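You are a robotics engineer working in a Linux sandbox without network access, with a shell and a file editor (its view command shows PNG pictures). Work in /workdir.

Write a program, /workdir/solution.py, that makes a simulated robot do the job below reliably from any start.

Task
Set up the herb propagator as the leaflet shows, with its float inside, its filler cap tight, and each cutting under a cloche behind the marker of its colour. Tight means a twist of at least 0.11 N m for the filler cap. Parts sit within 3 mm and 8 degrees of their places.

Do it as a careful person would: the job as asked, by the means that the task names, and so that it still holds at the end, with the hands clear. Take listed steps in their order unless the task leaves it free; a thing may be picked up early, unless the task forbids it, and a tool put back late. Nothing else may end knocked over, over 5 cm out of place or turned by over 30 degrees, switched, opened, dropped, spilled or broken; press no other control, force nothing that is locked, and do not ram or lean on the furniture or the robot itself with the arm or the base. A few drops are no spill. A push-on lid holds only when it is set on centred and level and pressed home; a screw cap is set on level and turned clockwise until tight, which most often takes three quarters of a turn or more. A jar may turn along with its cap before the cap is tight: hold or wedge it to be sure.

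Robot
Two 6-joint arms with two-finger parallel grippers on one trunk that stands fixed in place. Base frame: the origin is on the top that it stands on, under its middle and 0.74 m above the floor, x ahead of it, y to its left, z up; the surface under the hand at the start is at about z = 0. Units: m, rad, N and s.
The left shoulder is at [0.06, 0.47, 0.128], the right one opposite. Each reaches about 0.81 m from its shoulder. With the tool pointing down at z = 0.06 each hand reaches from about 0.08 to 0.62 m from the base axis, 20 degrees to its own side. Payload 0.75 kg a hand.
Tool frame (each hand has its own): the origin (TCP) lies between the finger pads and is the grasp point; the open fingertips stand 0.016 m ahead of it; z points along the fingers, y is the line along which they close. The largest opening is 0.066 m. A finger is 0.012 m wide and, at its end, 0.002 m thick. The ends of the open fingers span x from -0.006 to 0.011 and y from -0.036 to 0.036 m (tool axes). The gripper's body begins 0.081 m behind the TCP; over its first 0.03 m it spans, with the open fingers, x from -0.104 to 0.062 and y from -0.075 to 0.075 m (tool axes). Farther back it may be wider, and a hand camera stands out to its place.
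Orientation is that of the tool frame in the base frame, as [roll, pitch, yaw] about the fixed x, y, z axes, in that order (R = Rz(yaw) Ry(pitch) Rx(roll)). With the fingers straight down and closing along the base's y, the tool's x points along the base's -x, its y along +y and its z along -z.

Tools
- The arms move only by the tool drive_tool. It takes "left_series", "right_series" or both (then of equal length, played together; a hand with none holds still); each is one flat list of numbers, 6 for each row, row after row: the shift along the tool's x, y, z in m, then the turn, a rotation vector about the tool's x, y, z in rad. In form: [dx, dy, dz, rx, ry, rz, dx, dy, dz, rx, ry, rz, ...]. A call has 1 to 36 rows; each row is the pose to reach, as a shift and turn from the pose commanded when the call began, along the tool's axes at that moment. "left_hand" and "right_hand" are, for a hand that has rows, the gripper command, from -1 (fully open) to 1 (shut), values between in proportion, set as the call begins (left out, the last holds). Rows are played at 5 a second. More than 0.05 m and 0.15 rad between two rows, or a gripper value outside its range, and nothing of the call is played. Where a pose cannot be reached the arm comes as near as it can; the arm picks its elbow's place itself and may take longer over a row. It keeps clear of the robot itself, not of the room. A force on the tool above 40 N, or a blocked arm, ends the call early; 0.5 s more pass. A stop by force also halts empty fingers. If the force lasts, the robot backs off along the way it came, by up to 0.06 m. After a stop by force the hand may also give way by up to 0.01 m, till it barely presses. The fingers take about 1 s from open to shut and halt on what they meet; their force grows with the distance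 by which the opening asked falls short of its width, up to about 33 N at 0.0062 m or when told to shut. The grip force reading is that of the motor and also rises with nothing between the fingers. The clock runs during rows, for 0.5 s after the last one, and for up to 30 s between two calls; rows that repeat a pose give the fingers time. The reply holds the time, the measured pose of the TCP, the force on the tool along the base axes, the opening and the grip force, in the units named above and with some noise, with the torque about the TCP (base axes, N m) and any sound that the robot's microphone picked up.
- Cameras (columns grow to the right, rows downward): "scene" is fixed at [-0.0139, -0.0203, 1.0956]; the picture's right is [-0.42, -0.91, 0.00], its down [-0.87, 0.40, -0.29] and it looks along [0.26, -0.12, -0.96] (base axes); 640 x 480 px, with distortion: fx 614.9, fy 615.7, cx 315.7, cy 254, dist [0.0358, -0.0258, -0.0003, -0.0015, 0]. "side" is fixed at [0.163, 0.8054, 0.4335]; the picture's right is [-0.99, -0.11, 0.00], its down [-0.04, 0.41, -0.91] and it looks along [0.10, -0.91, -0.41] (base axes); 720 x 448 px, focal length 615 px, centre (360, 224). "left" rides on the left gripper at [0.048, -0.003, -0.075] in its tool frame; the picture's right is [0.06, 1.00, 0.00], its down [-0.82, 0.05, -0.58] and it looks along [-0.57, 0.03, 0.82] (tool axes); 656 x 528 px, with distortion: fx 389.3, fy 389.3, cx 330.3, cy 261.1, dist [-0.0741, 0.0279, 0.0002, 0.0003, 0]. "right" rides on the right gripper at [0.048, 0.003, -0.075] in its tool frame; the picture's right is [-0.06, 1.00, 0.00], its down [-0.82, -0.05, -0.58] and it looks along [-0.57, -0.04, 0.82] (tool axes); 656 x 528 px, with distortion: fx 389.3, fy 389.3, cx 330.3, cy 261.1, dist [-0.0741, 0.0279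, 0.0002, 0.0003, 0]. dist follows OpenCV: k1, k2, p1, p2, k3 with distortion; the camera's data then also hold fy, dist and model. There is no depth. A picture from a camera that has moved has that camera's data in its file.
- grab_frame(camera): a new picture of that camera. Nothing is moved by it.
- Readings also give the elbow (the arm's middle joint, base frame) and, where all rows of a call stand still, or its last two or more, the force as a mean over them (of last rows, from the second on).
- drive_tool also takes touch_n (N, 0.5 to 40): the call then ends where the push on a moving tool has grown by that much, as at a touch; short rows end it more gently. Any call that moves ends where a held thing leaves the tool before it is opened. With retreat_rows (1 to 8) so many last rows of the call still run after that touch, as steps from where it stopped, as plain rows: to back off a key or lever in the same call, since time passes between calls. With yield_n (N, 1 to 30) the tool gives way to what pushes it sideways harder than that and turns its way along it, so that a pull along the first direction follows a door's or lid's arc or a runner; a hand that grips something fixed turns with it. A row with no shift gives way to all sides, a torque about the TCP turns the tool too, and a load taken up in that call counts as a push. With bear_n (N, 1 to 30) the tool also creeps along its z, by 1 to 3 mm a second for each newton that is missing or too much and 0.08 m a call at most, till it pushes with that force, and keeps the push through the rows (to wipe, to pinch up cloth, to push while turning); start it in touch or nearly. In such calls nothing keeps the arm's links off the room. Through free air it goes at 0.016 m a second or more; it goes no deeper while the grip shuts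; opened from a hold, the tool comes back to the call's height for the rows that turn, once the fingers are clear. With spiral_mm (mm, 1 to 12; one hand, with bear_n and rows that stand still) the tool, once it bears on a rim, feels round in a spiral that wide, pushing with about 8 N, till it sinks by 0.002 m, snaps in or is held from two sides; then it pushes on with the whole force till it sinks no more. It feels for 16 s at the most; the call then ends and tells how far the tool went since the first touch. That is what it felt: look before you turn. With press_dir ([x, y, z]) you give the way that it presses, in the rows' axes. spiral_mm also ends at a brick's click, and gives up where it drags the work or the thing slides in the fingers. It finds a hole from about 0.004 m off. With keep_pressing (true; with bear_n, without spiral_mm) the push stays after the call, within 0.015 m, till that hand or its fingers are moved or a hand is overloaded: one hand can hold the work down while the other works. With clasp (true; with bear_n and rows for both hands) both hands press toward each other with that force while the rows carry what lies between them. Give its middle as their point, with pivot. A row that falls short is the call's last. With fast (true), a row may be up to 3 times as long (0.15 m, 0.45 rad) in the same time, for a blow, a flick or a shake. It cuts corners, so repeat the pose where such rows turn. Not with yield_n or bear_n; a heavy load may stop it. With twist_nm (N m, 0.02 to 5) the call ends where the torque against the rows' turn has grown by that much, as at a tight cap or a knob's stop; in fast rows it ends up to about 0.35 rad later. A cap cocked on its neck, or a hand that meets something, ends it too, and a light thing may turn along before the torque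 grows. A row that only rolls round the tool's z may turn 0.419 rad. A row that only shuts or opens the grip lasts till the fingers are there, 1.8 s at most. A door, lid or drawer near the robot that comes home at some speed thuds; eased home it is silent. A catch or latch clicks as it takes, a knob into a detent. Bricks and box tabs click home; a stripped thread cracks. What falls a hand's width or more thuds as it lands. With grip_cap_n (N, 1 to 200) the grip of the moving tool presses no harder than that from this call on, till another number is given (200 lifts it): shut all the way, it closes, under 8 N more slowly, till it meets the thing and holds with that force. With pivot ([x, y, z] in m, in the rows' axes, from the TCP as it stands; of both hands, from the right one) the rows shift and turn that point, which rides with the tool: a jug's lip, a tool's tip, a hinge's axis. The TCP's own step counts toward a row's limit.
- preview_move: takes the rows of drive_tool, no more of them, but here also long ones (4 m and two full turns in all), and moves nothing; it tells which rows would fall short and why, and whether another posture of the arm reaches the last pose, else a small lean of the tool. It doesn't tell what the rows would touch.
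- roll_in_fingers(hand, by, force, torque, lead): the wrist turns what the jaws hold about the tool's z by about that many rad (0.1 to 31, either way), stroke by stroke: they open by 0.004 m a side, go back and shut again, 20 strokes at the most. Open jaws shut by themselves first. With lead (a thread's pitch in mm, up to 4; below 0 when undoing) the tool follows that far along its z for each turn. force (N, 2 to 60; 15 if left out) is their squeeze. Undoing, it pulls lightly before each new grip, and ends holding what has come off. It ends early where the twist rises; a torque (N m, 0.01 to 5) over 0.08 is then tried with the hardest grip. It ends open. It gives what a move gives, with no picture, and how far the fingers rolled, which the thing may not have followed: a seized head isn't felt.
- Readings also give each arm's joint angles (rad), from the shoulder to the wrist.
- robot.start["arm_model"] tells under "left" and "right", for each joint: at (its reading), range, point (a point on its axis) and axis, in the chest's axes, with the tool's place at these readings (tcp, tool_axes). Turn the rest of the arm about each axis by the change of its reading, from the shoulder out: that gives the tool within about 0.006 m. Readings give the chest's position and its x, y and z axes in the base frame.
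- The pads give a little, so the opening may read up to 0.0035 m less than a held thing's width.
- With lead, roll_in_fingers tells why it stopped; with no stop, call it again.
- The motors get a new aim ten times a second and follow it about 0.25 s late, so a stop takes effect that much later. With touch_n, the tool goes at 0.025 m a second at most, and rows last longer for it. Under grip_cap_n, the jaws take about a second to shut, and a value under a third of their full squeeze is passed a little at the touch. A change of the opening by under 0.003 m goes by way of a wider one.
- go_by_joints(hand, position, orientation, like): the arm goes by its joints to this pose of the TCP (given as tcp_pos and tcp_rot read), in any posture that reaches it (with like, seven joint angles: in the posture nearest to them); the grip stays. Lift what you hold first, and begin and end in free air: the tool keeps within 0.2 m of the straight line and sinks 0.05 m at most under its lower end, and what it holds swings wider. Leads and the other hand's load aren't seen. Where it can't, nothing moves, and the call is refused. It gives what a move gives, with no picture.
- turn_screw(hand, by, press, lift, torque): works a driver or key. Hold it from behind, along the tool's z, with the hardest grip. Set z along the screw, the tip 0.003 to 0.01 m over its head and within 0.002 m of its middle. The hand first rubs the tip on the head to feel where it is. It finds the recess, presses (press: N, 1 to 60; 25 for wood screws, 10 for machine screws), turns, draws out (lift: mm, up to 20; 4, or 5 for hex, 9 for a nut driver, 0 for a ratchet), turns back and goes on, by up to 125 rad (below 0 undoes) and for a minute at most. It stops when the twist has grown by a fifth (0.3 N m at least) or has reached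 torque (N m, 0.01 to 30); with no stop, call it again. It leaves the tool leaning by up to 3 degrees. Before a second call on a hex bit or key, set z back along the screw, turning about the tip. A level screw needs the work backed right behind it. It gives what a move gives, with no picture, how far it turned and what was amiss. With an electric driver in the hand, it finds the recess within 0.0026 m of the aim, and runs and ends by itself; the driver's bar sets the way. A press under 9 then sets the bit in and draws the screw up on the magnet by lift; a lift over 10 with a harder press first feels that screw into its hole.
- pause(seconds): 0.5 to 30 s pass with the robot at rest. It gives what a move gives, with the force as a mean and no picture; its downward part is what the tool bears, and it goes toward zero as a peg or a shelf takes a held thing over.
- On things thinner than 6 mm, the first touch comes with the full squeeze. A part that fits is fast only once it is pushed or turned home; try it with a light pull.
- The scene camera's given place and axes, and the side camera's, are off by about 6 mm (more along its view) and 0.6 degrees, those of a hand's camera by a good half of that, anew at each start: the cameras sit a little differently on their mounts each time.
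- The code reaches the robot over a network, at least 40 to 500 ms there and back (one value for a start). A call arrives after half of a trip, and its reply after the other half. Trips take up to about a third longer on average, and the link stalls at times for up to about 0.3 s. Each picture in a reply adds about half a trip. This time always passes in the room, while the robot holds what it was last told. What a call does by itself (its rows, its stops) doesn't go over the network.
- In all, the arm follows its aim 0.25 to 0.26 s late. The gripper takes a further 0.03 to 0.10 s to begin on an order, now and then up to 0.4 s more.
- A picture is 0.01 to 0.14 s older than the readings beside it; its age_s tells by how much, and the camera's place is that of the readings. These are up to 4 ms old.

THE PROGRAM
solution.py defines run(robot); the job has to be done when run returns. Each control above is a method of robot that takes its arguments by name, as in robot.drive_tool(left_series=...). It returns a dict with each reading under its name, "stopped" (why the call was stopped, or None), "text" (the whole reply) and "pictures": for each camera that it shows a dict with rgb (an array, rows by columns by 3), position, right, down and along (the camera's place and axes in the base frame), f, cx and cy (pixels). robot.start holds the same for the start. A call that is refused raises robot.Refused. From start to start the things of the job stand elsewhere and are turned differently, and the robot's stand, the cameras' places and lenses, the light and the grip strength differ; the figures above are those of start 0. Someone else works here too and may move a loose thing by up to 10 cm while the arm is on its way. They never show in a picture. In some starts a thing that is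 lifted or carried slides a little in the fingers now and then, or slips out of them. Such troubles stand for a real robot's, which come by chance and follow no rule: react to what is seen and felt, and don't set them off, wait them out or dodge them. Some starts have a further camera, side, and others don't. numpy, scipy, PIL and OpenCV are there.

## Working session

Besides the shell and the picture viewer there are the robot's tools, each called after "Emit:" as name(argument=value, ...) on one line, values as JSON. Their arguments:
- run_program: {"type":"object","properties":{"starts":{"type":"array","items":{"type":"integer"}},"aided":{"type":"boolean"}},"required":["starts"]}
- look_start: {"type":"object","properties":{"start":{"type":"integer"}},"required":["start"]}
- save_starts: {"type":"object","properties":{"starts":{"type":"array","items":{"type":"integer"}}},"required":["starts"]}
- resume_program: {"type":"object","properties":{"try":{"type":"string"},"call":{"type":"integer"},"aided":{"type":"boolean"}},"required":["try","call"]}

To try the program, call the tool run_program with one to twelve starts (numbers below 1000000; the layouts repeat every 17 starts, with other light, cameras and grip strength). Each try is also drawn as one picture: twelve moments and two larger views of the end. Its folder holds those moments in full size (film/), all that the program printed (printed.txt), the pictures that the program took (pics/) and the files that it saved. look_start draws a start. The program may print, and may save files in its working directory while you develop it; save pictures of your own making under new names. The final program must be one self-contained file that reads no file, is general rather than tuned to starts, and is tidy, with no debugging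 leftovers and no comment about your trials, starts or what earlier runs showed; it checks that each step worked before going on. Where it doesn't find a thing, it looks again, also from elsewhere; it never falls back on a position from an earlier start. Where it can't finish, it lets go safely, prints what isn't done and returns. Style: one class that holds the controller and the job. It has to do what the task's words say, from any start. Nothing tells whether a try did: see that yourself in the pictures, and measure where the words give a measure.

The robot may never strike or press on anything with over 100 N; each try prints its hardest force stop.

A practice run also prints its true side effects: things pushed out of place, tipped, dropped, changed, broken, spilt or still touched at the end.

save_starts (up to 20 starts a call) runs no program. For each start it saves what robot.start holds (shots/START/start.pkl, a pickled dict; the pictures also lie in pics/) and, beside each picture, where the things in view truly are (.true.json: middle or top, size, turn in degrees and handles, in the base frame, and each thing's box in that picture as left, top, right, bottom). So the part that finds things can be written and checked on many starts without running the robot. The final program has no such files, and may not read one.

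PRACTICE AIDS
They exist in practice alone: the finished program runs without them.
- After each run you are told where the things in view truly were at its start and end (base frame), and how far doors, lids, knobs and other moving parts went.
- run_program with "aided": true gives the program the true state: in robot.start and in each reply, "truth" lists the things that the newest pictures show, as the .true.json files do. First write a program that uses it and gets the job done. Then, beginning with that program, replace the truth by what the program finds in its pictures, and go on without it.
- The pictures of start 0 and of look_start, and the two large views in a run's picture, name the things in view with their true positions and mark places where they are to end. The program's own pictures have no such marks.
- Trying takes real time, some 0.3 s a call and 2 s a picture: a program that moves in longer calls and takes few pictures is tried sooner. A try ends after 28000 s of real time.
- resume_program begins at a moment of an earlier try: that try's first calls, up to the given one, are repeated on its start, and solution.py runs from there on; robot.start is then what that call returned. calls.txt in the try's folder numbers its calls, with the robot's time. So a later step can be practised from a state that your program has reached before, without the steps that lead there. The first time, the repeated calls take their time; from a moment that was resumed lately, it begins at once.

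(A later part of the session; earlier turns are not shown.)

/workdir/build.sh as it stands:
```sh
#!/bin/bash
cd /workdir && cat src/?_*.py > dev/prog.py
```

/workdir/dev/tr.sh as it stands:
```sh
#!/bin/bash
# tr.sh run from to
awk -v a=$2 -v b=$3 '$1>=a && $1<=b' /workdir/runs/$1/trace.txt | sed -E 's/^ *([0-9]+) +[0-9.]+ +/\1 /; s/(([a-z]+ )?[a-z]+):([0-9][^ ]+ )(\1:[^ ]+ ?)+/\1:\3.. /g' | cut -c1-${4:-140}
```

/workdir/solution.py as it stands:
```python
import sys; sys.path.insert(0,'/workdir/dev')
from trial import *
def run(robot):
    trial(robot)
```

```bash
cd /workdir; sed -n 60,276p src/a_geometry.py; ./build.sh; cp dev/prog.py solution.py; cp dev/prog.py tmp/prog_047.py; grep -nE "open\(|import |truth" solution.py
```

```text
def between(first, second):
    """The shift and rotation vector that lead from one pose to another, in the first one's axes."""
    step = invert(first) @ second
    return np.r_[step[:3, 3], Rotation.from_matrix(step[:3, :3]).as_rotvec()]


def adjoint(pose):
    result = np.kron(np.eye(2), pose[:3, :3])
    result[:3, 3:] = np.cross(pose[:3, 3], pose[:3, :3].T).T
    return result


def unit(vectors):
    return vectors / np.maximum(norm(vectors, axis=-1, keepdims=True), 1e-12)


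def angle_between(first, second):
    return np.arccos(np.clip(unit(first) @ unit(second), -1, 1))


def ramp(value, zero, one):
    return np.clip((value - zero) / (one - zero), 0, 1)


# ---------------------------------------------------------------- arm

UPPER_ARM, FOREARM, HAND_LENGTH, ELBOW_CRANK = 0.30585, 0.3, 0.1997, 0.19595
JOINT_LOW = np.array([-2.9, -1.7, 0.42, -2.9, 0.3, -2.95])
JOINT_HIGH = np.array([2.9, 1.17, 3.0, 2.9, 2.15, 2.95])
HAND_BALLS = np.array([(15, 31, 6, 9), (15, -31, 6, 9), (-2, 18, -55, 53), (-2, -18, -55, 53), (18, 0, 21, 5),
                       (-8, 0, -107, 67), (-81, 0, -80, 19), (-6, 0, -176, 57)]) * MM
JOINT_LEVERS = np.array([0.5, 0.5, 0.35, 0.15, 0.15, 0.1])
JOINT_DOUBT = np.array([8, 8, 8, 35, 35, 35]) * 1e-3
JOINT_DRIFT = np.array([0.2, 0.2, 0.2, 0.6, 0.6, 0.6]) * 1e-3
ROLL = np.eye(6)[5]
FULL_OPENING = 0.066
FINGERTIP = 16
PADS = shift(z=0.01)
HAND_CAMERA = np.array([0.048, 0, -0.075])


def shoulder(side):
    return np.array([0.06, 0.47 * side, 0.128])


def arm_frames(side, joints):
    """Poses of the elbow, the wrist and the tool."""
    waist = shift(*shoulder(side)) @ turn("z", -side * joints[0])
    elbow = waist @ turn("y", joints[1] + ELBOW_CRANK) @ shift(z=UPPER_ARM)
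    wrist = elbow @ turn("y", joints[2] - ELBOW_CRANK) @ shift(z=FOREARM)
    hand = wrist @ turn("z", -side * joints[3]) @ turn("y", joints[4]) @ turn("z", -side * joints[5])
    return elbow, wrist, hand @ shift(z=HAND_LENGTH)


def forward(side, joints):
    return arm_frames(side, joints)[2]


def inverse(side, tool):
    """Joint angles for a tool pose; out of reach, those of the stretched arm."""
    wrist = tool[:3, 3] - tool[:3, 2] * HAND_LENGTH - shoulder(side)
    heading = np.arctan2(wrist[1], wrist[0])
    cosine = (wrist @ wrist - UPPER_ARM ** 2 - FOREARM ** 2) / (2 * UPPER_ARM * FOREARM)
    bend = np.arccos(max(-1.0, min(1.0, cosine)))
    lean = (np.arctan2(np.hypot(*wrist[:2]), wrist[2])
            - np.arctan2(FOREARM * np.sin(bend), UPPER_ARM + FOREARM * np.cos(bend)))
    rest = (turn("z", heading) @ turn("y", lean + bend))[:3, :3].T @ tool[:3, :3]
    return np.array([-side * heading, lean - ELBOW_CRANK, bend + ELBOW_CRANK,
                     -side * np.arctan2(rest[1, 2], rest[0, 2]), np.arccos(min(1.0, rest[2, 2])),
                     -side * np.arctan2(rest[2, 1], -rest[2, 0])])


def joint_room(joints):
    """How far the joints are from a limit, or from folding the hand's bracket onto the forearm."""
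    folding = JOINT_HIGH[4] - 0.45 * ramp(abs(joints[5]), 1.6, 2.4) - joints[4]
    return min((joints - JOINT_LOW).min(), (JOINT_HIGH - joints).min(), folding)


def body_room(tool):
    """Roughly how far the hand is from where the robot stops it so as not to meet its own feet or mast."""
    (x, y, z), radii = carry(tool, HAND_BALLS[:, :3]).T, HAND_BALLS[:, 3]
    foot = norm([np.maximum(x - 0.061, 0), np.abs(y) - 0.47, z - 0.014], axis=0) - 0.12
    mast = norm([x + 0.026, y, np.maximum(z - 0.119, 0)], axis=0) - 0.045
    return (np.minimum(foot, mast) - radii).min()


def joint_loads(joints):
    """By how much each joint sags, and by how much its friction keeps it short of its command."""
    elbow = 3.09 * np.sin(joints[1] + joints[2])
    upper = 5.83 * np.sin(joints[1] + ELBOW_CRANK) + elbow
    return (np.array([0, 2.9 * upper, 2.6 * elbow, 0, 0, 0]) * 1e-3,
            np.array([3.2, 4 + 1.5 * abs(upper), 8.5, 3.5, 4.5, 3.5]) * 1e-3)


# ---------------------------------------------------------------- solids

def ring(centre, radius, count):
    """Points on a level circle and their tangents."""
    angles = (np.arange(count) + 0.5) * 2 * np.pi / count
    spokes = np.c_[np.cos(angles), np.sin(angles), np.zeros(count)]
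    return centre + radius * spokes, np.cross(Z, spokes)


def stroke(start, end, pitch):
    """Points on a straight edge and their tangents."""
    count = int(norm(end - start) / pitch + 0.2)
    parts = (np.arange(count)[:, None] + 0.5) / max(count, 1)
    return start + (end - start) * parts, np.tile(unit(end - start), (count, 1))


def joined(curves):
    return tuple(np.vstack(column) for column in zip(*curves))


def wedge(corners, paint, pitch=3, bores=()):
    """A convex solid with eight corners, ordered like those of a box, and upright bores (x, y, r)."""
    corners, pitch = np.array(corners, float) * MM, pitch * MM
    bores = np.reshape(bores, (-1, 3)) * MM
    edges = [stroke(corners[i], corners[i | bit], pitch) for i in range(8) for bit in (1, 2, 4) if not i & bit]
    edges += [ring(np.array([x, y, corners[:, 2].max()]), r, int(8 + r / MM)) for x, y, r in bores]
    counts = [int(norm(corners[bit] - corners[0]) / max(pitch, 4 * MM)) + 2 for bit in (4, 2, 1)]
    grid = np.array(list(itertools.product(*[np.linspace(0, 1, count) for count in counts])))
    grid = grid[(grid % 1 == 0).any(1)]
    skin = np.abs(grid[:, None] - list(itertools.product((1, 0), repeat=3))).prod(2) @ corners
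    planes = np.unique(ConvexHull(corners).equations.round(9), axis=0)
    return Record(paint=paint, edges=joined(edges), skin=skin, hull=corners,
                  planes=planes, bores=bores, profile=None)


def block(xs, ys, zs, paint, pitch=3, bores=()):
    return wedge(list(itertools.product(xs, ys, zs)), paint, pitch, bores)


def lathe(profile, paint, pitch=3, at=(0, 0)):
    """A surface of revolution about an upright axis, from (radius, height) pairs."""
    profile, pitch, axis = np.array(profile, float) * MM, pitch * MM, np.r_[at, 0] * MM
    edges = joined([ring(axis + z * Z, r, int(2 * np.pi * r / pitch) + 3) for r, z in profile if r > 0])
    dense = np.vstack([np.linspace(a, b, int(norm(b - a) / (1.5 * pitch)) + 2)
                       for a, b in zip(profile, profile[1:])])
    skin = np.vstack([ring(axis + z * Z, r, int(5 * r / pitch) + 1)[0] for r, z in np.unique(dense, axis=0)])
    return Record(paint=paint, edges=edges, skin=skin, hull=edges[0], profile=profile, axis=axis, pitch=pitch)


def contour(solid, eye):
    """Points and tangents of all the lines at which a solid may show an edge to the eye."""
    if solid.profile is None:
        return solid.edges
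    curves = [solid.edges]
    eye = eye - solid.axis
    bearing, away = np.arctan2(eye[1], eye[0]), max(np.hypot(*eye[:2]), 1e-6)
    for (r0, z0), (r1, z1) in zip(solid.profile, solid.profile[1:]):
        cosine = (r0 + (r1 - r0) * (eye[2] - z0) / (z1 - z0)) / away if z0 != z1 else 1
        if abs(cosine) < 1:
            for angle in (bearing + np.arccos(cosine), bearing - np.arccos(cosine)):
                spoke = np.array([np.cos(angle), np.sin(angle), 0])
                ends = solid.axis + r0 * spoke + z0 * Z, solid.axis + r1 * spoke + z1 * Z
                curves.append(stroke(*ends, solid.pitch))
    return joined(curves)


def depth_to(solid, eye, rays):
    """How far each ray from the eye runs before it meets the solid."""
    with np.errstate(all="ignore"):
        if solid.profile is None:
            slope = rays @ solid.planes[:, :3].T
            cut = -(solid.planes[:, :3] @ eye + solid.planes[:, 3]) / slope
            enter, leave = np.where(slope < 0, cut, 0).max(1), np.where(slope >= 0, cut, 9).min(1)
            met = (enter > 0) & (enter < leave)
            for x, y, r in solid.bores:
                met &= np.maximum(*[norm(eye[:2] + rays[:, :2] * t[:, None] - (x, y), axis=1)
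                                    for t in (enter, leave)]) > r
            return np.where(met, enter, np.inf)
        eye = eye - solid.axis
        depth = np.full(len(rays), np.inf)
        square, mixed, away = (rays[:, :2] ** 2).sum(1), rays[:, :2] @ eye[:2], eye[:2] @ eye[:2]
        for (r0, z0), (r1, z1) in zip(solid.profile, solid.profile[1:]):
            if z0 == z1:
                t = (z0 - eye[2]) / rays[:, 2]
                r = np.sqrt(away + 2 * mixed * t + square * t * t)
                depth = np.where((t > 0) & (t < depth) & ((r - r0) * (r - r1) <= 0), t, depth)
                continue
            flare = (r1 - r0) / (z1 - z0)
            r = r0 + flare * (eye[2] - z0)
            a, b = square - (flare * rays[:, 2]) ** 2, mixed - r * flare * rays[:, 2]
            root = np.sqrt(b * b - a * (away - r * r))
            for t in ((-b - root) / a, (-b + root) / a):
                z = eye[2] + t * rays[:, 2]
                depth = np.where((t > 0) & (t < depth) & ((z - z0) * (z - z1) <= 0), t, depth)
        return depth


def shape_of(solids):
    skin = np.vstack([solid.skin for solid in solids])
    middle = (skin.min(0) + skin.max(0)) / 2
    return Record(solids=solids, skin=skin, middle=middle, radius=norm(skin - middle, axis=1).max())


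def cast(bodies, spots):
    """Depth and paint that a camera sees at the spots (x/z, y/z); bodies are (shape, pose) pairs."""
    rays = np.c_[spots, np.ones(len(spots))]
    directions = unit(rays)
    depth, paint = np.full(len(rays), np.inf), np.full(len(rays), "", "U6")
    for shape, pose in bodies:
        middle = carry(pose, shape.middle)
        near = np.flatnonzero(middle @ middle - (directions @ middle) ** 2 < shape.radius ** 2 * 1.02)
        if not len(near):
            continue
        eye, local = invert(pose)[:3, 3], rays[near] @ pose[:3, :3]
        for solid in shape.solids:
            found = depth_to(solid, eye, local)
            first = found < depth[near]
            depth[near[first]], paint[near[first]] = found[first], solid.paint
    return depth, paint


8:import collections
9:import contextlib
10:import functools
11:import itertools
12:import operator
13:from types import SimpleNamespace as Record
15:import cv2
16:import numpy as np
17:from scipy.linalg import block_diag
18:from scipy.spatial import ConvexHull, cKDTree
19:from scipy.spatial.transform import Rotation
```

Emit:
run_program(starts=[1003,1004,1005,1006,1007,1008,1009,1010,1011,1012,1013,1014], aided=false)

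```text
start 1003: the program ran to its end; ended at 1462 s after 875 calls; force stops 0; side effects: none; picture: runs/047_start1003/film.png
truly, at the start (base frame, m): stoneware trough middle [0.263, -0.031, 0.031], turned 24.0 degrees; level float middle [0.231, 0.315, 0.048], turned -89.0 degrees; pot deck middle [0.408, 0.234, 0.034], turned -89.0 degrees; net pot middle [0.137, -0.251, 0.021], turned -92.0 degrees; basil cutting middle [0.335, -0.42, 0.047], turned -90.0 degrees; basil marker middle [0.245, -0.34, 0.034], turned -90.0 degrees; cloche middle [0.263, 0.243, 0.051], turned -89.0 degrees; net pot middle [0.463, -0.318, 0.032], turned 117.0 degrees; sage cutting middle [0.335, -0.26, 0.047], turned -90.0 degrees; sage marker middle [0.245, -0.415, 0.034], turned -90.0 degrees; cloche middle [0.225, 0.15, 0.051], turned -89.0 degrees; net pot middle [0.215, -0.514, 0.021], turned -4.0 degrees; oregano cutting middle [0.279, -0.3, 0.026], turned 57.0 degrees; oregano marker middle [0.245, -0.265, 0.034], turned -90.0 degrees; cloche middle [0.313, 0.157, 0.051], turned -89.0 degrees; filler cap middle [0.291, 0.317, 0.016], turned -89.0 degrees
truly, at the end (base frame, m): stoneware trough middle [0.264, -0.029, 0.031], turned 25.0 degrees; level float middle [0.31, -0.041, 0.046], turned -108.0 degrees; pot deck middle [0.264, -0.029, 0.072], turned 24.0 degrees; net pot middle [0.256, -0.012, 0.056], turned 73.0 degrees; basil cutting middle [0.188, -0.043, 0.091], turned -33.0 degrees; basil marker middle [0.212, -0.096, 0.094], turned 24.0 degrees; cloche middle [0.256, -0.012, 0.111], turned -99.0 degrees; net pot middle [0.188, -0.043, 0.056], turned -160.0 degrees; sage cutting middle [0.257, -0.011, 0.091], turned -82.0 degrees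; sage marker middle [0.279, -0.064, 0.094], turned 24.0 degrees; cloche middle [0.324, 0.019, 0.111], turned -93.0 degrees; net pot middle [0.324, 0.02, 0.056], turned -168.0 degrees; oregano cutting middle [0.324, 0.021, 0.091], turned -37.0 degrees; oregano marker middle [0.349, -0.034, 0.094], turned 24.0 degrees; cloche middle [0.188, -0.043, 0.111], turned -118.0 degrees; filler cap middle [0.243, -0.075, 0.085], turned -11.0 degrees
Setback: the cloche doesn't sit right.
The propagator is set up.

start 1004: the program ran to its end; ended at 1091 s after 820 calls; force stops 0; side effects: none; picture: runs/047_start1004/film.png
truly, at the start (base frame, m): stoneware trough middle [0.205, -0.01, 0.031], turned 10.0 degrees; level float middle [0.162, 0.342, 0.048], turned -86.0 degrees; pot deck middle [0.342, 0.268, 0.034], turned -86.0 degrees; net pot middle [0.51, -0.354, 0.024], turned -78.0 degrees; basil cutting middle [0.263, -0.347, 0.047], turned -96.0 degrees; basil marker middle [0.182, -0.258, 0.034], turned -96.0 degrees; cloche middle [0.197, 0.271, 0.051], turned -86.0 degrees; net pot middle [0.224, -0.467, 0.024], turned -137.0 degrees; sage cutting middle [0.28, -0.188, 0.047], turned -96.0 degrees; sage marker middle [0.174, -0.333, 0.034], turned -96.0 degrees; cloche middle [0.163, 0.176, 0.051], turned -86.0 degrees; net pot middle [0.418, -0.479, 0.024], turned -137.0 degrees; oregano cutting middle [0.271, -0.268, 0.047], turned -96.0 degrees; oregano marker middle [0.19, -0.184, 0.034], turned -96.0 degrees; cloche middle [0.25, 0.187, 0.051], turned -86.0 degrees; filler cap middle [0.222, 0.345, 0.016], turned -86.0 degrees
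truly, at the end (base frame, m): stoneware trough middle [0.205, -0.011, 0.031], turned 10.0 degrees; level float middle [0.247, -0.034, 0.046], turned -115.0 degrees; pot deck middle [0.206, -0.01, 0.072], turned 10.0 degrees; net pot middle [0.276, 0.022, 0.056], turned 78.0 degrees; basil cutting middle [0.129, -0.005, 0.091], turned -78.0 degrees; basil marker middle [0.139, -0.062, 0.094], turned 10.0 degrees; cloche middle [0.276, 0.022, 0.111], turned -89.0 degrees; net pot middle [0.203, 0.009, 0.056], turned -83.0 degrees; sage cutting middle [0.203, 0.008, 0.091], turned -74.0 degrees; sage marker middle [0.213, -0.048, 0.094], turned 10.0 degrees; cloche middle [0.127, -0.005, 0.111], turned -97.0 degrees; net pot middle [0.129, -0.005, 0.056], turned -45.0 degrees; oregano cutting middle [0.275, 0.022, 0.091], turned 29.0 degrees; oregano marker middle [0.287, -0.036, 0.094], turned 10.0 degrees; cloche middle [0.202, 0.008, 0.111], turned -100.0 degrees; filler cap middle [0.175, -0.05, 0.085], turned -18.0 degrees
The propagator is set up.

start 1005: the program ran to its end; ended at 1279 s after 829 calls; force stops 0; side effects: none; picture: runs/047_start1005/film.png
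truly, at the start (base frame, m): stoneware trough middle [0.293, 0.148, 0.031], turned -10.0 degrees; level float middle [0.235, 0.466, 0.048], turned -89.0 degrees; pot deck middle [0.43, 0.469, 0.029], turned 91.0 degrees; net pot middle [0.1, -0.153, 0.024], turned 139.0 degrees; basil cutting middle [0.327, -0.254, 0.047], turned -92.0 degrees; basil marker middle [0.24, -0.171, 0.034], turned -92.0 degrees; cloche middle [0.265, 0.394, 0.051], turned -89.0 degrees; net pot middle [0.549, -0.243, 0.024], turned 22.0 degrees; sage cutting middle [0.332, -0.094, 0.047], turned -92.0 degrees; sage marker middle [0.237, -0.246, 0.034], turned -92.0 degrees; cloche middle [0.226, 0.301, 0.051], turned -89.0 degrees; net pot middle [0.144, -0.05, 0.021], turned -132.0 degrees; oregano cutting middle [0.31, -0.18, 0.047], turned -68.0 degrees; oregano marker middle [0.242, -0.096, 0.034], turned -92.0 degrees; cloche middle [0.314, 0.307, 0.051], turned -89.0 degrees; filler cap middle [0.295, 0.467, 0.016], turned -89.0 degrees
truly, at the end (base frame, m): stoneware trough middle [0.294, 0.147, 0.031], turned -9.0 degrees; level float middle [0.326, 0.11, 0.046], turned -134.0 degrees; pot deck middle [0.294, 0.146, 0.072], turned -9.0 degrees; net pot middle [0.223, 0.177, 0.056], turned 167.0 degrees; basil cutting middle [0.222, 0.176, 0.091], turned 40.0 degrees; basil marker middle [0.213, 0.119, 0.094], turned -9.0 degrees; cloche middle [0.371, 0.152, 0.111], turned -122.0 degrees; net pot middle [0.297, 0.165, 0.056], turned 18.0 degrees; sage cutting middle [0.297, 0.164, 0.091], turned 93.0 degrees; sage marker middle [0.287, 0.107, 0.094], turned -9.0 degrees; cloche middle [0.297, 0.164, 0.111], turned -92.0 degrees; net pot middle [0.371, 0.152, 0.056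], turned -112.0 degrees; oregano cutting middle [0.371, 0.152, 0.091], turned -119.0 degrees; oregano marker middle [0.361, 0.094, 0.094], turned -9.0 degrees; cloche middle [0.223, 0.176, 0.111], turned -121.0 degrees; filler cap middle [0.251, 0.118, 0.085], turned -23.0 degrees
The propagator is set up.

start 1006: the program ran to its end; ended at 1071 s after 869 calls; force stops 0; side effects: none; picture: runs/047_start1006/film.png
truly, at the start (base frame, m): stoneware trough middle [0.332, -0.052, 0.031], turned -93.0 degrees; level float middle [0.222, 0.317, 0.048], turned -90.0 degrees; pot deck middle [0.4, 0.353, 0.027], turned -77.0 degrees; net pot middle [0.529, -0.396, 0.024], turned -123.0 degrees; basil cutting middle [0.308, -0.415, 0.047], turned -90.0 degrees; basil marker middle [0.218, -0.335, 0.034], turned -90.0 degrees; cloche middle [0.252, 0.244, 0.051], turned -90.0 degrees; net pot middle [0.192, -0.112, 0.024], turned 124.0 degrees; sage cutting middle [0.308, -0.255, 0.047], turned -90.0 degrees; sage marker middle [0.218, -0.41, 0.034], turned -90.0 degrees; cloche middle [0.212, 0.152, 0.051], turned -90.0 degrees; net pot middle [0.427, -0.527, 0.021], turned -5.0 degrees; oregano cutting middle [0.308, -0.335, 0.047], turned -90.0 degrees; oregano marker middle [0.218, -0.26, 0.034], turned -90.0 degrees; cloche middle [0.3, 0.158, 0.051], turned -90.0 degrees; filler cap middle [0.282, 0.317, 0.016], turned -90.0 degrees
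truly, at the end (base frame, m): stoneware trough middle [0.332, -0.054, 0.031], turned -93.0 degrees; level float middle [0.3, -0.091, 0.046], turned -112.0 degrees; pot deck middle [0.332, -0.055, 0.072], turned -93.0 degrees; net pot middle [0.351, -0.056, 0.056], turned -5.0 degrees; basil cutting middle [0.354, 0.02, 0.091], turned -40.0 degrees; basil marker middle [0.297, 0.022, 0.094], turned -93.0 degrees; cloche middle [0.354, 0.02, 0.111], turned -97.0 degrees; net pot middle [0.353, 0.02, 0.056], turned -141.0 degrees; sage cutting middle [0.351, -0.056, 0.091], turned -84.0 degrees; sage marker middle [0.292, -0.053, 0.094], turned -93.0 degrees; cloche middle [0.35, -0.056, 0.111], turned -112.0 degrees; net pot middle [0.348, -0.13, 0.056], turned -178.0 degrees; oregano cutting middle [0.348, -0.131, 0.091], turned -48.0 degrees; oregano marker middle [0.288, -0.128, 0.094], turned -93.0 degrees; cloche middle [0.349, -0.13, 0.111], turned -59.0 degrees; filler cap middle [0.299, -0.016, 0.085], turned -8.0 degrees
Setback: the cloche doesn't sit right.
The propagator is set up.

start 1007: the program ran to its end; ended at 950 s after 808 calls; force stops 0; side effects: none; picture: runs/047_start1007/film.png
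truly, at the start (base frame, m): stoneware trough middle [0.257, -0.008, 0.031], turned 176.0 degrees; level float middle [0.176, 0.367, 0.048], turned -90.0 degrees; pot deck middle [0.352, 0.283, 0.034], turned -90.0 degrees; net pot middle [0.412, -0.28, 0.032], turned 119.0 degrees; basil cutting middle [0.285, -0.37, 0.047], turned -90.0 degrees; basil marker middle [0.195, -0.29, 0.034], turned -90.0 degrees; cloche middle [0.207, 0.294, 0.051], turned -90.0 degrees; net pot middle [0.058, -0.303, 0.024], turned 90.0 degrees; sage cutting middle [0.285, -0.21, 0.047], turned -90.0 degrees; sage marker middle [0.195, -0.365, 0.034], turned -90.0 degrees; cloche middle [0.167, 0.202, 0.051], turned -90.0 degrees; net pot middle [0.32, -0.136, 0.024], turned 100.0 degrees; oregano cutting middle [0.3, -0.299, 0.047], turned 14.0 degrees; oregano marker middle [0.195, -0.215, 0.034], turned -90.0 degrees; cloche middle [0.255, 0.207, 0.051], turned -90.0 degrees; filler cap middle [0.236, 0.367, 0.016], turned -90.0 degrees
truly, at the end (base frame, m): stoneware trough middle [0.258, -0.009, 0.031], turned 175.0 degrees; level float middle [0.224, 0.025, 0.046], turned -118.0 degrees; pot deck middle [0.258, -0.009, 0.072], turned 175.0 degrees; net pot middle [0.257, -0.029, 0.056], turned 134.0 degrees; basil cutting middle [0.332, -0.035, 0.091], turned -49.0 degrees; basil marker middle [0.336, 0.024, 0.094], turned 175.0 degrees; cloche middle [0.256, -0.029, 0.111], turned -108.0 degrees; net pot middle [0.332, -0.034, 0.056], turned 85.0 degrees; sage cutting middle [0.256, -0.028, 0.091], turned -118.0 degrees; sage marker middle [0.261, 0.031, 0.094], turned 175.0 degrees; cloche middle [0.182, -0.023, 0.111], turned -96.0 degrees; net pot middle [0.183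, -0.022, 0.056], turned 166.0 degrees; oregano cutting middle [0.183, -0.022, 0.091], turned 52.0 degrees; oregano marker middle [0.186, 0.037, 0.094], turned 175.0 degrees; cloche middle [0.332, -0.034, 0.111], turned -125.0 degrees; filler cap middle [0.298, 0.021, 0.085], turned -10.0 degrees
The propagator is set up.

start 1008: the program ran to its end; ended at 1239 s after 1013 calls; force stops 0; side effects: none; picture: runs/047_start1008/film.png
truly, at the start (base frame, m): stoneware trough middle [0.199, 0.042, 0.031], turned 47.0 degrees; level float middle [0.229, 0.407, 0.048], turned -89.0 degrees; pot deck middle [0.406, 0.326, 0.034], turned -89.0 degrees; net pot middle [0.534, -0.386, 0.021], turned -135.0 degrees; basil cutting middle [0.335, -0.32, 0.047], turned -90.0 degrees; basil marker middle [0.245, -0.24, 0.034], turned -90.0 degrees; cloche middle [0.276, 0.332, 0.051], turned -108.0 degrees; net pot middle [0.114, -0.189, 0.024], turned 43.0 degrees; sage cutting middle [0.335, -0.16, 0.047], turned -90.0 degrees; sage marker middle [0.245, -0.315, 0.034], turned -90.0 degrees; cloche middle [0.222, 0.242, 0.051], turned -89.0 degrees; net pot middle [0.527, -0.282, 0.021], turned 50.0 degrees; oregano cutting middle [0.266, -0.256, 0.026], turned -43.0 degrees; oregano marker middle [0.245, -0.165, 0.034], turned -90.0 degrees; cloche middle [0.31, 0.249, 0.051], turned -89.0 degrees; filler cap middle [0.289, 0.409, 0.016], turned -89.0 degrees
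truly, at the end (base frame, m): stoneware trough middle [0.2, 0.041, 0.031], turned 47.0 degrees; level float middle [0.247, 0.047, 0.046], turned -134.0 degrees; pot deck middle [0.2, 0.04, 0.072], turned 47.0 degrees; net pot middle [0.236, 0.108, 0.056], turned -136.0 degrees; basil cutting middle [0.135, -0.002, 0.091], turned -40.0 degrees; basil marker middle [0.178, -0.042, 0.094], turned 47.0 degrees; cloche middle [0.238, 0.108, 0.111], turned -139.0 degrees; net pot middle [0.135, -0.002, 0.056], turned 88.0 degrees; sage cutting middle [0.185, 0.053, 0.091], turned -59.0 degrees; sage marker middle [0.228, 0.013, 0.094], turned 47.0 degrees; cloche middle [0.185, 0.053, 0.111], turned -110.0 degrees; net pot middle [0.185, 0.053, 0.056], turned 134.0 degrees; oregano cutting middle [0.237, 0.108, 0.091], turned -132.0 degrees; oregano marker middle [0.279, 0.069, 0.094], turned 46.0 degrees; cloche middle [0.134, -0.002, 0.111], turned -124.0 degrees; filler cap middle [0.199, -0.01, 0.085], turned -80.0 degrees
Setback: the cloche doesn't sit right.
The propagator is set up.

start 1009: the program ran to its end; ended at 1686 s after 953 calls; force stops 0; side effects: none; picture: runs/047_start1009/film.png
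truly, at the start (base frame, m): stoneware trough middle [0.261, 0.05, 0.031], turned 112.0 degrees; level float middle [0.221, 0.418, 0.048], turned -89.0 degrees; pot deck middle [0.398, 0.335, 0.034], turned -89.0 degrees; net pot middle [0.2, -0.439, 0.024], turned 113.0 degrees; basil cutting middle [0.335, -0.32, 0.047], turned -90.0 degrees; basil marker middle [0.245, -0.24, 0.034], turned -90.0 degrees; cloche middle [0.253, 0.345, 0.051], turned -89.0 degrees; net pot middle [0.549, -0.253, 0.024], turned -29.0 degrees; sage cutting middle [0.335, -0.16, 0.047], turned -90.0 degrees; sage marker middle [0.245, -0.315, 0.034], turned -90.0 degrees; cloche middle [0.214, 0.252, 0.051], turned -89.0 degrees; net pot middle [0.42, -0.231, 0.032], turned -150.0 degrees; oregano cutting middle [0.335, -0.24, 0.047], turned -90.0 degrees; oregano marker middle [0.245, -0.165, 0.034], turned -90.0 degrees; cloche middle [0.302, 0.259, 0.051], turned -89.0 degrees; filler cap middle [0.281, 0.418, 0.016], turned -89.0 degrees
truly, at the end (base frame, m): stoneware trough middle [0.261, 0.05, 0.031], turned 112.0 degrees; level float middle [0.275, 0.097, 0.046], turned -140.0 degrees; pot deck middle [0.261, 0.05, 0.072], turned 113.0 degrees; net pot middle [0.216, 0.112, 0.056], turned -67.0 degrees; basil cutting middle [0.272, -0.026, 0.091], turned -82.0 degrees; basil marker middle [0.136, -0.166, 0.002], turned 69.0 degrees; cloche middle [0.273, -0.028, 0.111], turned -112.0 degrees; net pot middle [0.244, 0.042, 0.056], turned -63.0 degrees; sage cutting middle [0.243, 0.042, 0.091], turned -172.0 degrees; sage marker middle [0.299, 0.065, 0.094], turned 113.0 degrees; cloche middle [0.215, 0.113, 0.111], turned -114.0 degrees; net pot middle [0.273,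 -0.027, 0.056], turned 178.0 degrees; oregano cutting middle [0.216, 0.112, 0.091], turned 137.0 degrees; oregano marker middle [0.27, 0.135, 0.094], turned 112.0 degrees; cloche middle [0.245, 0.042, 0.111], turned -120.0 degrees; filler cap middle [0.307, 0.028, 0.085], turned 110.0 degrees
Setback: the right arm's move was cut short (stopped in row 1 (right hand): the held thing left the tool).
Setback: the right arm's move was cut short (stopped in row 9 (right hand): the held thing left the tool).
Setback: no hand can bring the red marker to its place.
Setback: no hand can bring the red marker to its place.
Setback: no hand can bring the red marker to its place.
Setback: no hand can bring the red marker to its place.
Setback: no hand can bring the red marker to its place.
Setback: no hand can bring the red marker to its place.
Setback: no hand can bring the red marker to its place.
Setback: no hand can bring the red marker to its place.
Setback: no hand can bring the red marker to its place.
Setback: no hand can bring the red marker to its place.
Setback: no hand can bring the red marker to its place.
Setback: no hand can bring the red marker to its place.
Setback: no hand can bring the red marker to its place.
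Setback: no hand can bring the red marker to its place.
Setback: no hand can bring the red marker to its place.
Setback: no hand can bring the red marker to its place.
Setback: no hand can bring the red marker to its place.
Setback: no hand can bring the red marker to its place.
Setback: no hand can bring the red marker to its place.
Setback: no hand can bring the red marker to its place.
Setback: no hand can bring the red marker to its place.
Setback: no hand can bring the red marker to its place.
Setback: no hand can bring the red marker to its place.
Setback: no hand can bring the red marker to its place.
Not done: put the red marker in, check it all over.

start 1010: the program ran to its end; ended at 1432 s after 859 calls; force stops 0; side effects: none; picture: runs/047_start1010/film.png
truly, at the start (base frame, m): stoneware trough middle [0.23, -0.011, 0.031], turned 80.0 degrees; level float middle [0.231, 0.358, 0.048], turned -91.0 degrees; pot deck middle [0.444, 0.364, 0.027], turned -1.0 degrees; net pot middle [0.44, -0.482, 0.021], turned -179.0 degrees; basil cutting middle [0.335, -0.37, 0.047], turned -90.0 degrees; basil marker middle [0.245, -0.29, 0.034], turned -90.0 degrees; cloche middle [0.261, 0.285, 0.051], turned -91.0 degrees; net pot middle [0.495, -0.303, 0.024], turned -16.0 degrees; sage cutting middle [0.335, -0.21, 0.047], turned -90.0 degrees; sage marker middle [0.245, -0.365, 0.034], turned -90.0 degrees; cloche middle [0.22, 0.193, 0.051], turned -91.0 degrees; net pot middle [0.403, -0.103, 0.024], turned 105.0 degrees; oregano cutting middle [0.335, -0.289, 0.047], turned -90.0 degrees; oregano marker middle [0.245, -0.215, 0.034], turned -90.0 degrees; cloche middle [0.308, 0.198, 0.051], turned -91.0 degrees; filler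 cap middle [0.291, 0.358, 0.016], turned -91.0 degrees
truly, at the end (base frame, m): stoneware trough middle [0.231, -0.01, 0.031], turned 80.0 degrees; level float middle [0.266, 0.021, 0.046], turned -120.0 degrees; pot deck middle [0.23, -0.01, 0.072], turned 80.0 degrees; net pot middle [0.225, 0.067, 0.056], turned -122.0 degrees; basil cutting middle [0.2, -0.082, 0.091], turned -71.0 degrees; basil marker middle [0.258, -0.09, 0.094], turned 80.0 degrees; cloche middle [0.199, -0.081, 0.111], turned -126.0 degrees; net pot middle [0.212, -0.006, 0.056], turned 27.0 degrees; sage cutting middle [0.212, -0.007, 0.091], turned -62.0 degrees; sage marker middle [0.27, -0.017, 0.094], turned 80.0 degrees; cloche middle [0.211, -0.007, 0.111], turned -93.0 degrees; net pot middle [0.199, -0.081, 0.056], turned 98.0 degrees; oregano cutting middle [0.224, 0.067, 0.091], turned -34.0 degrees; oregano marker middle [0.282, 0.058, 0.094], turned 80.0 degrees; cloche middle [0.224, 0.067, 0.111], turned -121.0 degrees; filler cap middle [0.258, -0.052, 0.085], turned -4.0 degrees
The propagator is set up.

start 1011: the program ran to its end; ended at 1241 s after 815 calls; force stops 0; side effects: none; picture: runs/047_start1011/film.png
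truly, at the start (base frame, m): stoneware trough middle [0.286, 0.008, 0.031], turned -92.0 degrees; level float middle [0.185, 0.365, 0.048], turned -90.0 degrees; pot deck middle [0.36, 0.28, 0.034], turned -90.0 degrees; net pot middle [0.275, -0.508, 0.024], turned -53.0 degrees; basil cutting middle [0.367, -0.304, 0.026], turned -116.0 degrees; basil marker middle [0.195, -0.29, 0.034], turned -90.0 degrees; cloche middle [0.215, 0.292, 0.051], turned -90.0 degrees; net pot middle [0.177, -0.035, 0.024], turned 7.0 degrees; sage cutting middle [0.285, -0.21, 0.047], turned -90.0 degrees; sage marker middle [0.195, -0.365, 0.034], turned -90.0 degrees; cloche middle [0.175, 0.2, 0.051], turned -90.0 degrees; net pot middle [0.511, -0.294, 0.024], turned -68.0 degrees; oregano cutting middle [0.285, -0.289, 0.047], turned -89.0 degrees; oregano marker middle [0.195, -0.215, 0.034], turned -90.0 degrees; cloche middle [0.263, 0.205, 0.051], turned -90.0 degrees; filler cap middle [0.245, 0.365, 0.016], turned -90.0 degrees
truly, at the end (base frame, m): stoneware trough middle [0.286, 0.008, 0.031], turned -92.0 degrees; level float middle [0.256, -0.029, 0.046], turned -113.0 degrees; pot deck middle [0.286, 0.007, 0.072], turned -92.0 degrees; net pot middle [0.306, 0.005, 0.056], turned 96.0 degrees; basil cutting middle [0.308, 0.081, 0.091], turned 26.0 degrees; basil marker middle [0.249, 0.083, 0.094], turned -92.0 degrees; cloche middle [0.308, 0.081, 0.111], turned -93.0 degrees; net pot middle [0.309, 0.081, 0.056], turned 10.0 degrees; sage cutting middle [0.306, 0.005, 0.091], turned -79.0 degrees; sage marker middle [0.246, 0.008, 0.094], turned -93.0 degrees; cloche middle [0.302, -0.068, 0.111], turned -120.0 degrees; net pot middle [0.303, -0.069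, 0.056], turned -26.0 degrees; oregano cutting middle [0.303, -0.068, 0.091], turned -77.0 degrees; oregano marker middle [0.244, -0.066, 0.094], turned -92.0 degrees; cloche middle [0.306, 0.005, 0.111], turned -104.0 degrees; filler cap middle [0.254, 0.046, 0.085], turned -14.0 degrees
Setback: the pot isn't where it was.
The propagator is set up.

start 1012: the program ran to its end; ended at 1261 s after 843 calls; force stops 0; side effects: none; picture: runs/047_start1012/film.png
truly, at the start (base frame, m): stoneware trough middle [0.237, -0.038, 0.031], turned -14.0 degrees; level float middle [0.226, 0.325, 0.048], turned -90.0 degrees; pot deck middle [0.401, 0.24, 0.034], turned -90.0 degrees; net pot middle [0.589, -0.307, 0.024], turned 0.0 degrees; basil cutting middle [0.308, -0.378, 0.047], turned -122.0 degrees; basil marker middle [0.229, -0.282, 0.034], turned -97.0 degrees; cloche middle [0.256, 0.252, 0.051], turned -90.0 degrees; net pot middle [0.186, -0.252, 0.032], turned -95.0 degrees; sage cutting middle [0.328, -0.214, 0.047], turned -97.0 degrees; sage marker middle [0.22, -0.357, 0.034], turned -97.0 degrees; cloche middle [0.216, 0.16, 0.051], turned -90.0 degrees; net pot middle [0.508, -0.352, 0.024], turned -146.0 degrees; oregano cutting middle [0.318, -0.293, 0.047], turned -97.0 degrees; oregano marker middle [0.238, -0.208, 0.034], turned -97.0 degrees; cloche middle [0.304, 0.165, 0.051], turned -90.0 degrees; filler cap middle [0.297, 0.326, 0.016], turned -144.0 degrees
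truly, at the end (base frame, m): stoneware trough middle [0.237, -0.038, 0.031], turned -14.0 degrees; level float middle [0.266, -0.075, 0.046], turned -122.0 degrees; pot deck middle [0.237, -0.038, 0.072], turned -14.0 degrees; net pot middle [0.315, -0.037, 0.056], turned 24.0 degrees; basil cutting middle [0.168, -0.001, 0.091], turned -105.0 degrees; basil marker middle [0.155, -0.058, 0.094], turned -14.0 degrees; cloche middle [0.243, -0.021, 0.111], turned -115.0 degrees; net pot middle [0.242, -0.02, 0.056], turned -74.0 degrees; sage cutting middle [0.242, -0.02, 0.091], turned -59.0 degrees; sage marker middle [0.228, -0.076, 0.094], turned -14.0 degrees; cloche middle [0.314, -0.038, 0.111], turned -87.0 degrees; net pot middle [0.169, -0.001, 0.056], turned -75.0 degrees; oregano cutting middle [0.315, -0.037, 0.091], turned -93.0 degrees; oregano marker middle [0.301, -0.095, 0.094], turned -15.0 degrees; cloche middle [0.17, -0.002, 0.111], turned -105.0 degrees; filler cap middle [0.193, -0.062, 0.085], turned -123.0 degrees
The propagator is set up.

start 1013: the program ran to its end; ended at 1085 s after 847 calls; force stops 0; side effects: none; picture: runs/047_start1013/film.png
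truly, at the start (base frame, m): stoneware trough middle [0.276, 0.022, 0.031], turned 177.0 degrees; level float middle [0.163, 0.347, 0.048], turned -84.0 degrees; pot deck middle [0.346, 0.28, 0.034], turned -84.0 degrees; net pot middle [0.2, -0.096, 0.024], turned 99.0 degrees; basil cutting middle [0.285, -0.37, 0.047], turned -90.0 degrees; basil marker middle [0.195, -0.29, 0.034], turned -90.0 degrees; cloche middle [0.2, 0.277, 0.051], turned -84.0 degrees; net pot middle [0.366, -0.101, 0.024], turned -42.0 degrees; sage cutting middle [0.285, -0.21, 0.047], turned -90.0 degrees; sage marker middle [0.195, -0.365, 0.034], turned -90.0 degrees; cloche middle [0.17, 0.182, 0.051], turned -84.0 degrees; net pot middle [0.088, -0.308, 0.021], turned -105.0 degrees; oregano cutting middle [0.285, -0.289, 0.047], turned -90.0 degrees; oregano marker middle [0.195, -0.215, 0.034], turned -90.0 degrees; cloche middle [0.257, 0.195, 0.051], turned -84.0 degrees; filler cap middle [0.223, 0.353, 0.016], turned -84.0 degrees
truly, at the end (base frame, m): stoneware trough middle [0.276, 0.024, 0.031], turned 175.0 degrees; level float middle [0.242, 0.056, 0.046], turned -113.0 degrees; pot deck middle [0.276, 0.024, 0.072], turned 175.0 degrees; net pot middle [0.349, -0.001, 0.056], turned 128.0 degrees; basil cutting middle [0.349, 0.0, 0.091], turned 52.0 degrees; basil marker middle [0.354, 0.057, 0.094], turned 175.0 degrees; cloche middle [0.35, -0.002, 0.111], turned -91.0 degrees; net pot middle [0.275, 0.005, 0.056], turned -87.0 degrees; sage cutting middle [0.274, 0.005, 0.091], turned -105.0 degrees; sage marker middle [0.279, 0.064, 0.094], turned 175.0 degrees; cloche middle [0.275, 0.005, 0.111], turned -77.0 degrees; net pot middle [0.2, 0.012, 0.056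], turned -124.0 degrees; oregano cutting middle [0.199, 0.012, 0.091], turned -39.0 degrees; oregano marker middle [0.205, 0.072, 0.094], turned 175.0 degrees; cloche middle [0.201, 0.011, 0.111], turned -112.0 degrees; filler cap middle [0.317, 0.055, 0.085], turned 152.0 degrees
Setback: the cap isn't where it was.
Setback: the right arm's move was cut short (stopped in row 7 (right hand): the held thing left the tool).
The propagator is set up.

start 1014: the program ran to its end; ended at 1186 s after 936 calls; force stops 0; side effects: none; picture: runs/047_start1014/film.png
truly, at the start (base frame, m): stoneware trough middle [0.32, 0.04, 0.031], turned -84.0 degrees; level float middle [0.173, 0.414, 0.048], turned -86.0 degrees; pot deck middle [0.353, 0.34, 0.034], turned -86.0 degrees; net pot middle [0.094, -0.244, 0.021], turned 96.0 degrees; basil cutting middle [0.285, -0.32, 0.047], turned -90.0 degrees; basil marker middle [0.195, -0.24, 0.034], turned -90.0 degrees; cloche middle [0.189, 0.337, 0.051], turned 8.0 degrees; net pot middle [0.145, -0.036, 0.024], turned 139.0 degrees; sage cutting middle [0.285, -0.16, 0.047], turned -90.0 degrees; sage marker middle [0.195, -0.315, 0.034], turned -90.0 degrees; cloche middle [0.173, 0.248, 0.051], turned -86.0 degrees; net pot middle [0.277, -0.429, 0.021], turned -34.0 degrees; oregano cutting middle [0.285, -0.239, 0.047], turned -90.0 degrees; oregano marker middle [0.195, -0.165, 0.034], turned -90.0 degrees; cloche middle [0.261, 0.259, 0.051], turned -86.0 degrees; filler cap middle [0.233, 0.417, 0.016], turned -86.0 degrees
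truly, at the end (base frame, m): stoneware trough middle [0.321, 0.039, 0.031], turned -84.0 degrees; level float middle [0.296, -0.001, 0.046], turned 59.0 degrees; pot deck middle [0.321, 0.038, 0.072], turned -84.0 degrees; net pot middle [0.34, 0.04, 0.056], turned 71.0 degrees; basil cutting middle [0.333, 0.114, 0.091], turned 34.0 degrees; basil marker middle [0.273, 0.109, 0.094], turned -84.0 degrees; cloche middle [0.349, -0.034, 0.111], turned 68.0 degrees; net pot middle [0.333, 0.114, 0.056], turned -143.0 degrees; sage cutting middle [0.339, 0.04, 0.091], turned 83.0 degrees; sage marker middle [0.282, 0.035, 0.094], turned -84.0 degrees; cloche middle [0.333, 0.115, 0.111], turned -70.0 degrees; net pot middle [0.348, -0.034, 0.056], turned -175.0 degrees; oregano cutting middle [0.348, -0.034, 0.091], turned -77.0 degrees; oregano marker middle [0.287, -0.04, 0.094], turned -84.0 degrees; cloche middle [0.339, 0.04, 0.111], turned -91.0 degrees; filler cap middle [0.283, 0.072, 0.085], turned -50.0 degrees
Setback: the left arm would fall short.
Setback: the left arm would fall short.
Setback: the left arm's move was cut short (stopped in row 2 (left hand): the held thing left the tool).
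Setback: the left arm would fall short.
Setback: the left arm would fall short.
Setback: the left arm's move was cut short (stopped in row 2 (left hand): the held thing left the tool).
Setback: the left arm would fall short.
Setback: the left arm would fall short.
Setback: the left arm's move was cut short (stopped in row 2 (left hand): the held thing left the tool).
Setback: the left arm would fall short.
Setback: the left arm would fall short.
Setback: the cap isn't where it was.
The propagator is set up.
```

```bash
cd /workdir; cat dev/raw.py; grep -n "left the tool" runs/047_start1009/calls.txt runs/047_start1014/calls.txt | cut -c1-200; sed -n 50,60p runs/047_start1014/calls.txt | cut -c1-160; python - <<'EOF'
import pickle,numpy as np
L=pickle.load(open('/workdir/runs/045_start181/log.pkl','rb'))
for i in (37,41,67,71): print(i,L[i]['r']['text'][:330].replace('\n',' '))
for i in (52,53,54,55,86,87,88):
    r=L[i]['r']; print(i,r['left_tcp_pos'],r['left_tcp_rot'],r['left_force'],r['left_width'],np.round(L[i]['kw'].get('left_series',[]),3).tolist())
EOF
dev/tr.sh 045_start181 72 76 150
```

```text
"""raw.py run from to [cols] -- montage of a run's picture files."""
from PIL import Image,ImageDraw
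import glob,sys
num=lambda f:int(f.split('/')[-1].split('_')[0])
fs=sorted([f for f in glob.glob(f'/workdir/runs/{sys.argv[1]}/pics/*.png') if int(sys.argv[2])<=num(f)<=int(sys.argv[3])],key=num)
n=int(sys.argv[4]) if len(sys.argv)>4 else 6; W=1380//n; H=W*528//656
im=Image.new('RGB',(n*W,(len(fs)+n-1)//n*H))
for i,f in enumerate(fs):
    im.paste(Image.open(f).resize((W,H)),(i%n*W,i//n*H)); ImageDraw.Draw(im).text((i%n*W+3,i//n*H+3),str(num(f)),fill='red')
im.save('/workdir/tmp/m.png')
50 111.8 s drive_tool
51 112.6 s drive_tool
52 113.4 s drive_tool
53 114.6 s drive_tool
54 115.4 s drive_tool
55 116.2 s drive_tool
56 117.7 s drive_tool
57 118.4 s go_by_joints
58 119.2 s go_by_joints
59 120.0 s go_by_joints
60 120.8 s go_by_joints
37 left hand would fall short: row 1 (row 1: the arm would meet the robot's body; short by 0.009 m and 0.0 rad; another posture of the arm reaches the last pose)
41 every row is in reach
67 left hand would fall short: row 1 (row 1: the arm would meet the robot's body; short by 0.017 m and 0.0 rad; another posture of the arm reaches the last pose)
71 left hand would fall short: row 1 (row 1: the arm would meet the robot's body; short by 0.009 m and 0.0 rad; another posture of the arm reaches the last pose)
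52 [0.1812, 0.4063, 0.0905] [-3.07, -0.552, -2.667] [0.2, -0.8, -3.2] 0.0068 [-0.0, -0.003, -0.007, 0.008, -0.016, 0.006]
53 [0.1823, 0.4063, 0.0968] [-3.067, -0.553, -2.674] [-0.4, -0.7, -1.8] 0.0068 [0.002, -0.0, -0.006, 0.001, -0.002, 0.0]
54 [0.1817, 0.4081, 0.1196] [-3.063, -0.548, -2.682] [-0.2, 0.2, 0.6] 0.0002 [0.006, -0.001, -0.009, 0.0, -0.0, 0.004, 0.012, -0.001, -0.019, 0.001, -0.0, 0.007]
55 [0.1816, 0.4081, 0.1196] [-3.063, -0.548, -2.682] [-0.9, 0.5, 0.2] 0.0002 []
86 [0.1901, 0.4142, 0.0909] [-3.07, -0.899, -2.217] [-0.2, 0.2, -2.4] 0.0069 [0.002, -0.003, -0.006, 0.004, -0.01, 0.008]
87 [0.1898, 0.414, 0.0967] [-3.072, -0.897, -2.211] [-0.8, -0.1, -1.6] 0.0069 [0.005, -0.0, -0.004, 0.001, -0.002, 0.001]
88 [0.1896, 0.4139, 0.1186] [-3.056, -0.899, -2.236] [0.1, 0.6, -2.6] 0.0069 [0.009, -0.0, -0.007, -0.002, 0.003, 0.006, 0.018, -0.001, -0.014, -0.004, 0.005, 0.012]
73 PLAN float left (0, 50, 0) 2.6 seat [173 417 46]
74 travel l [207 458 121] w17.3
76 look#19 left  float:0.65/s0/e0.81 chg[-0.0 -0.1 0.2] tilt0.2 ERR[-0.9 3.2 -1.8]0
```

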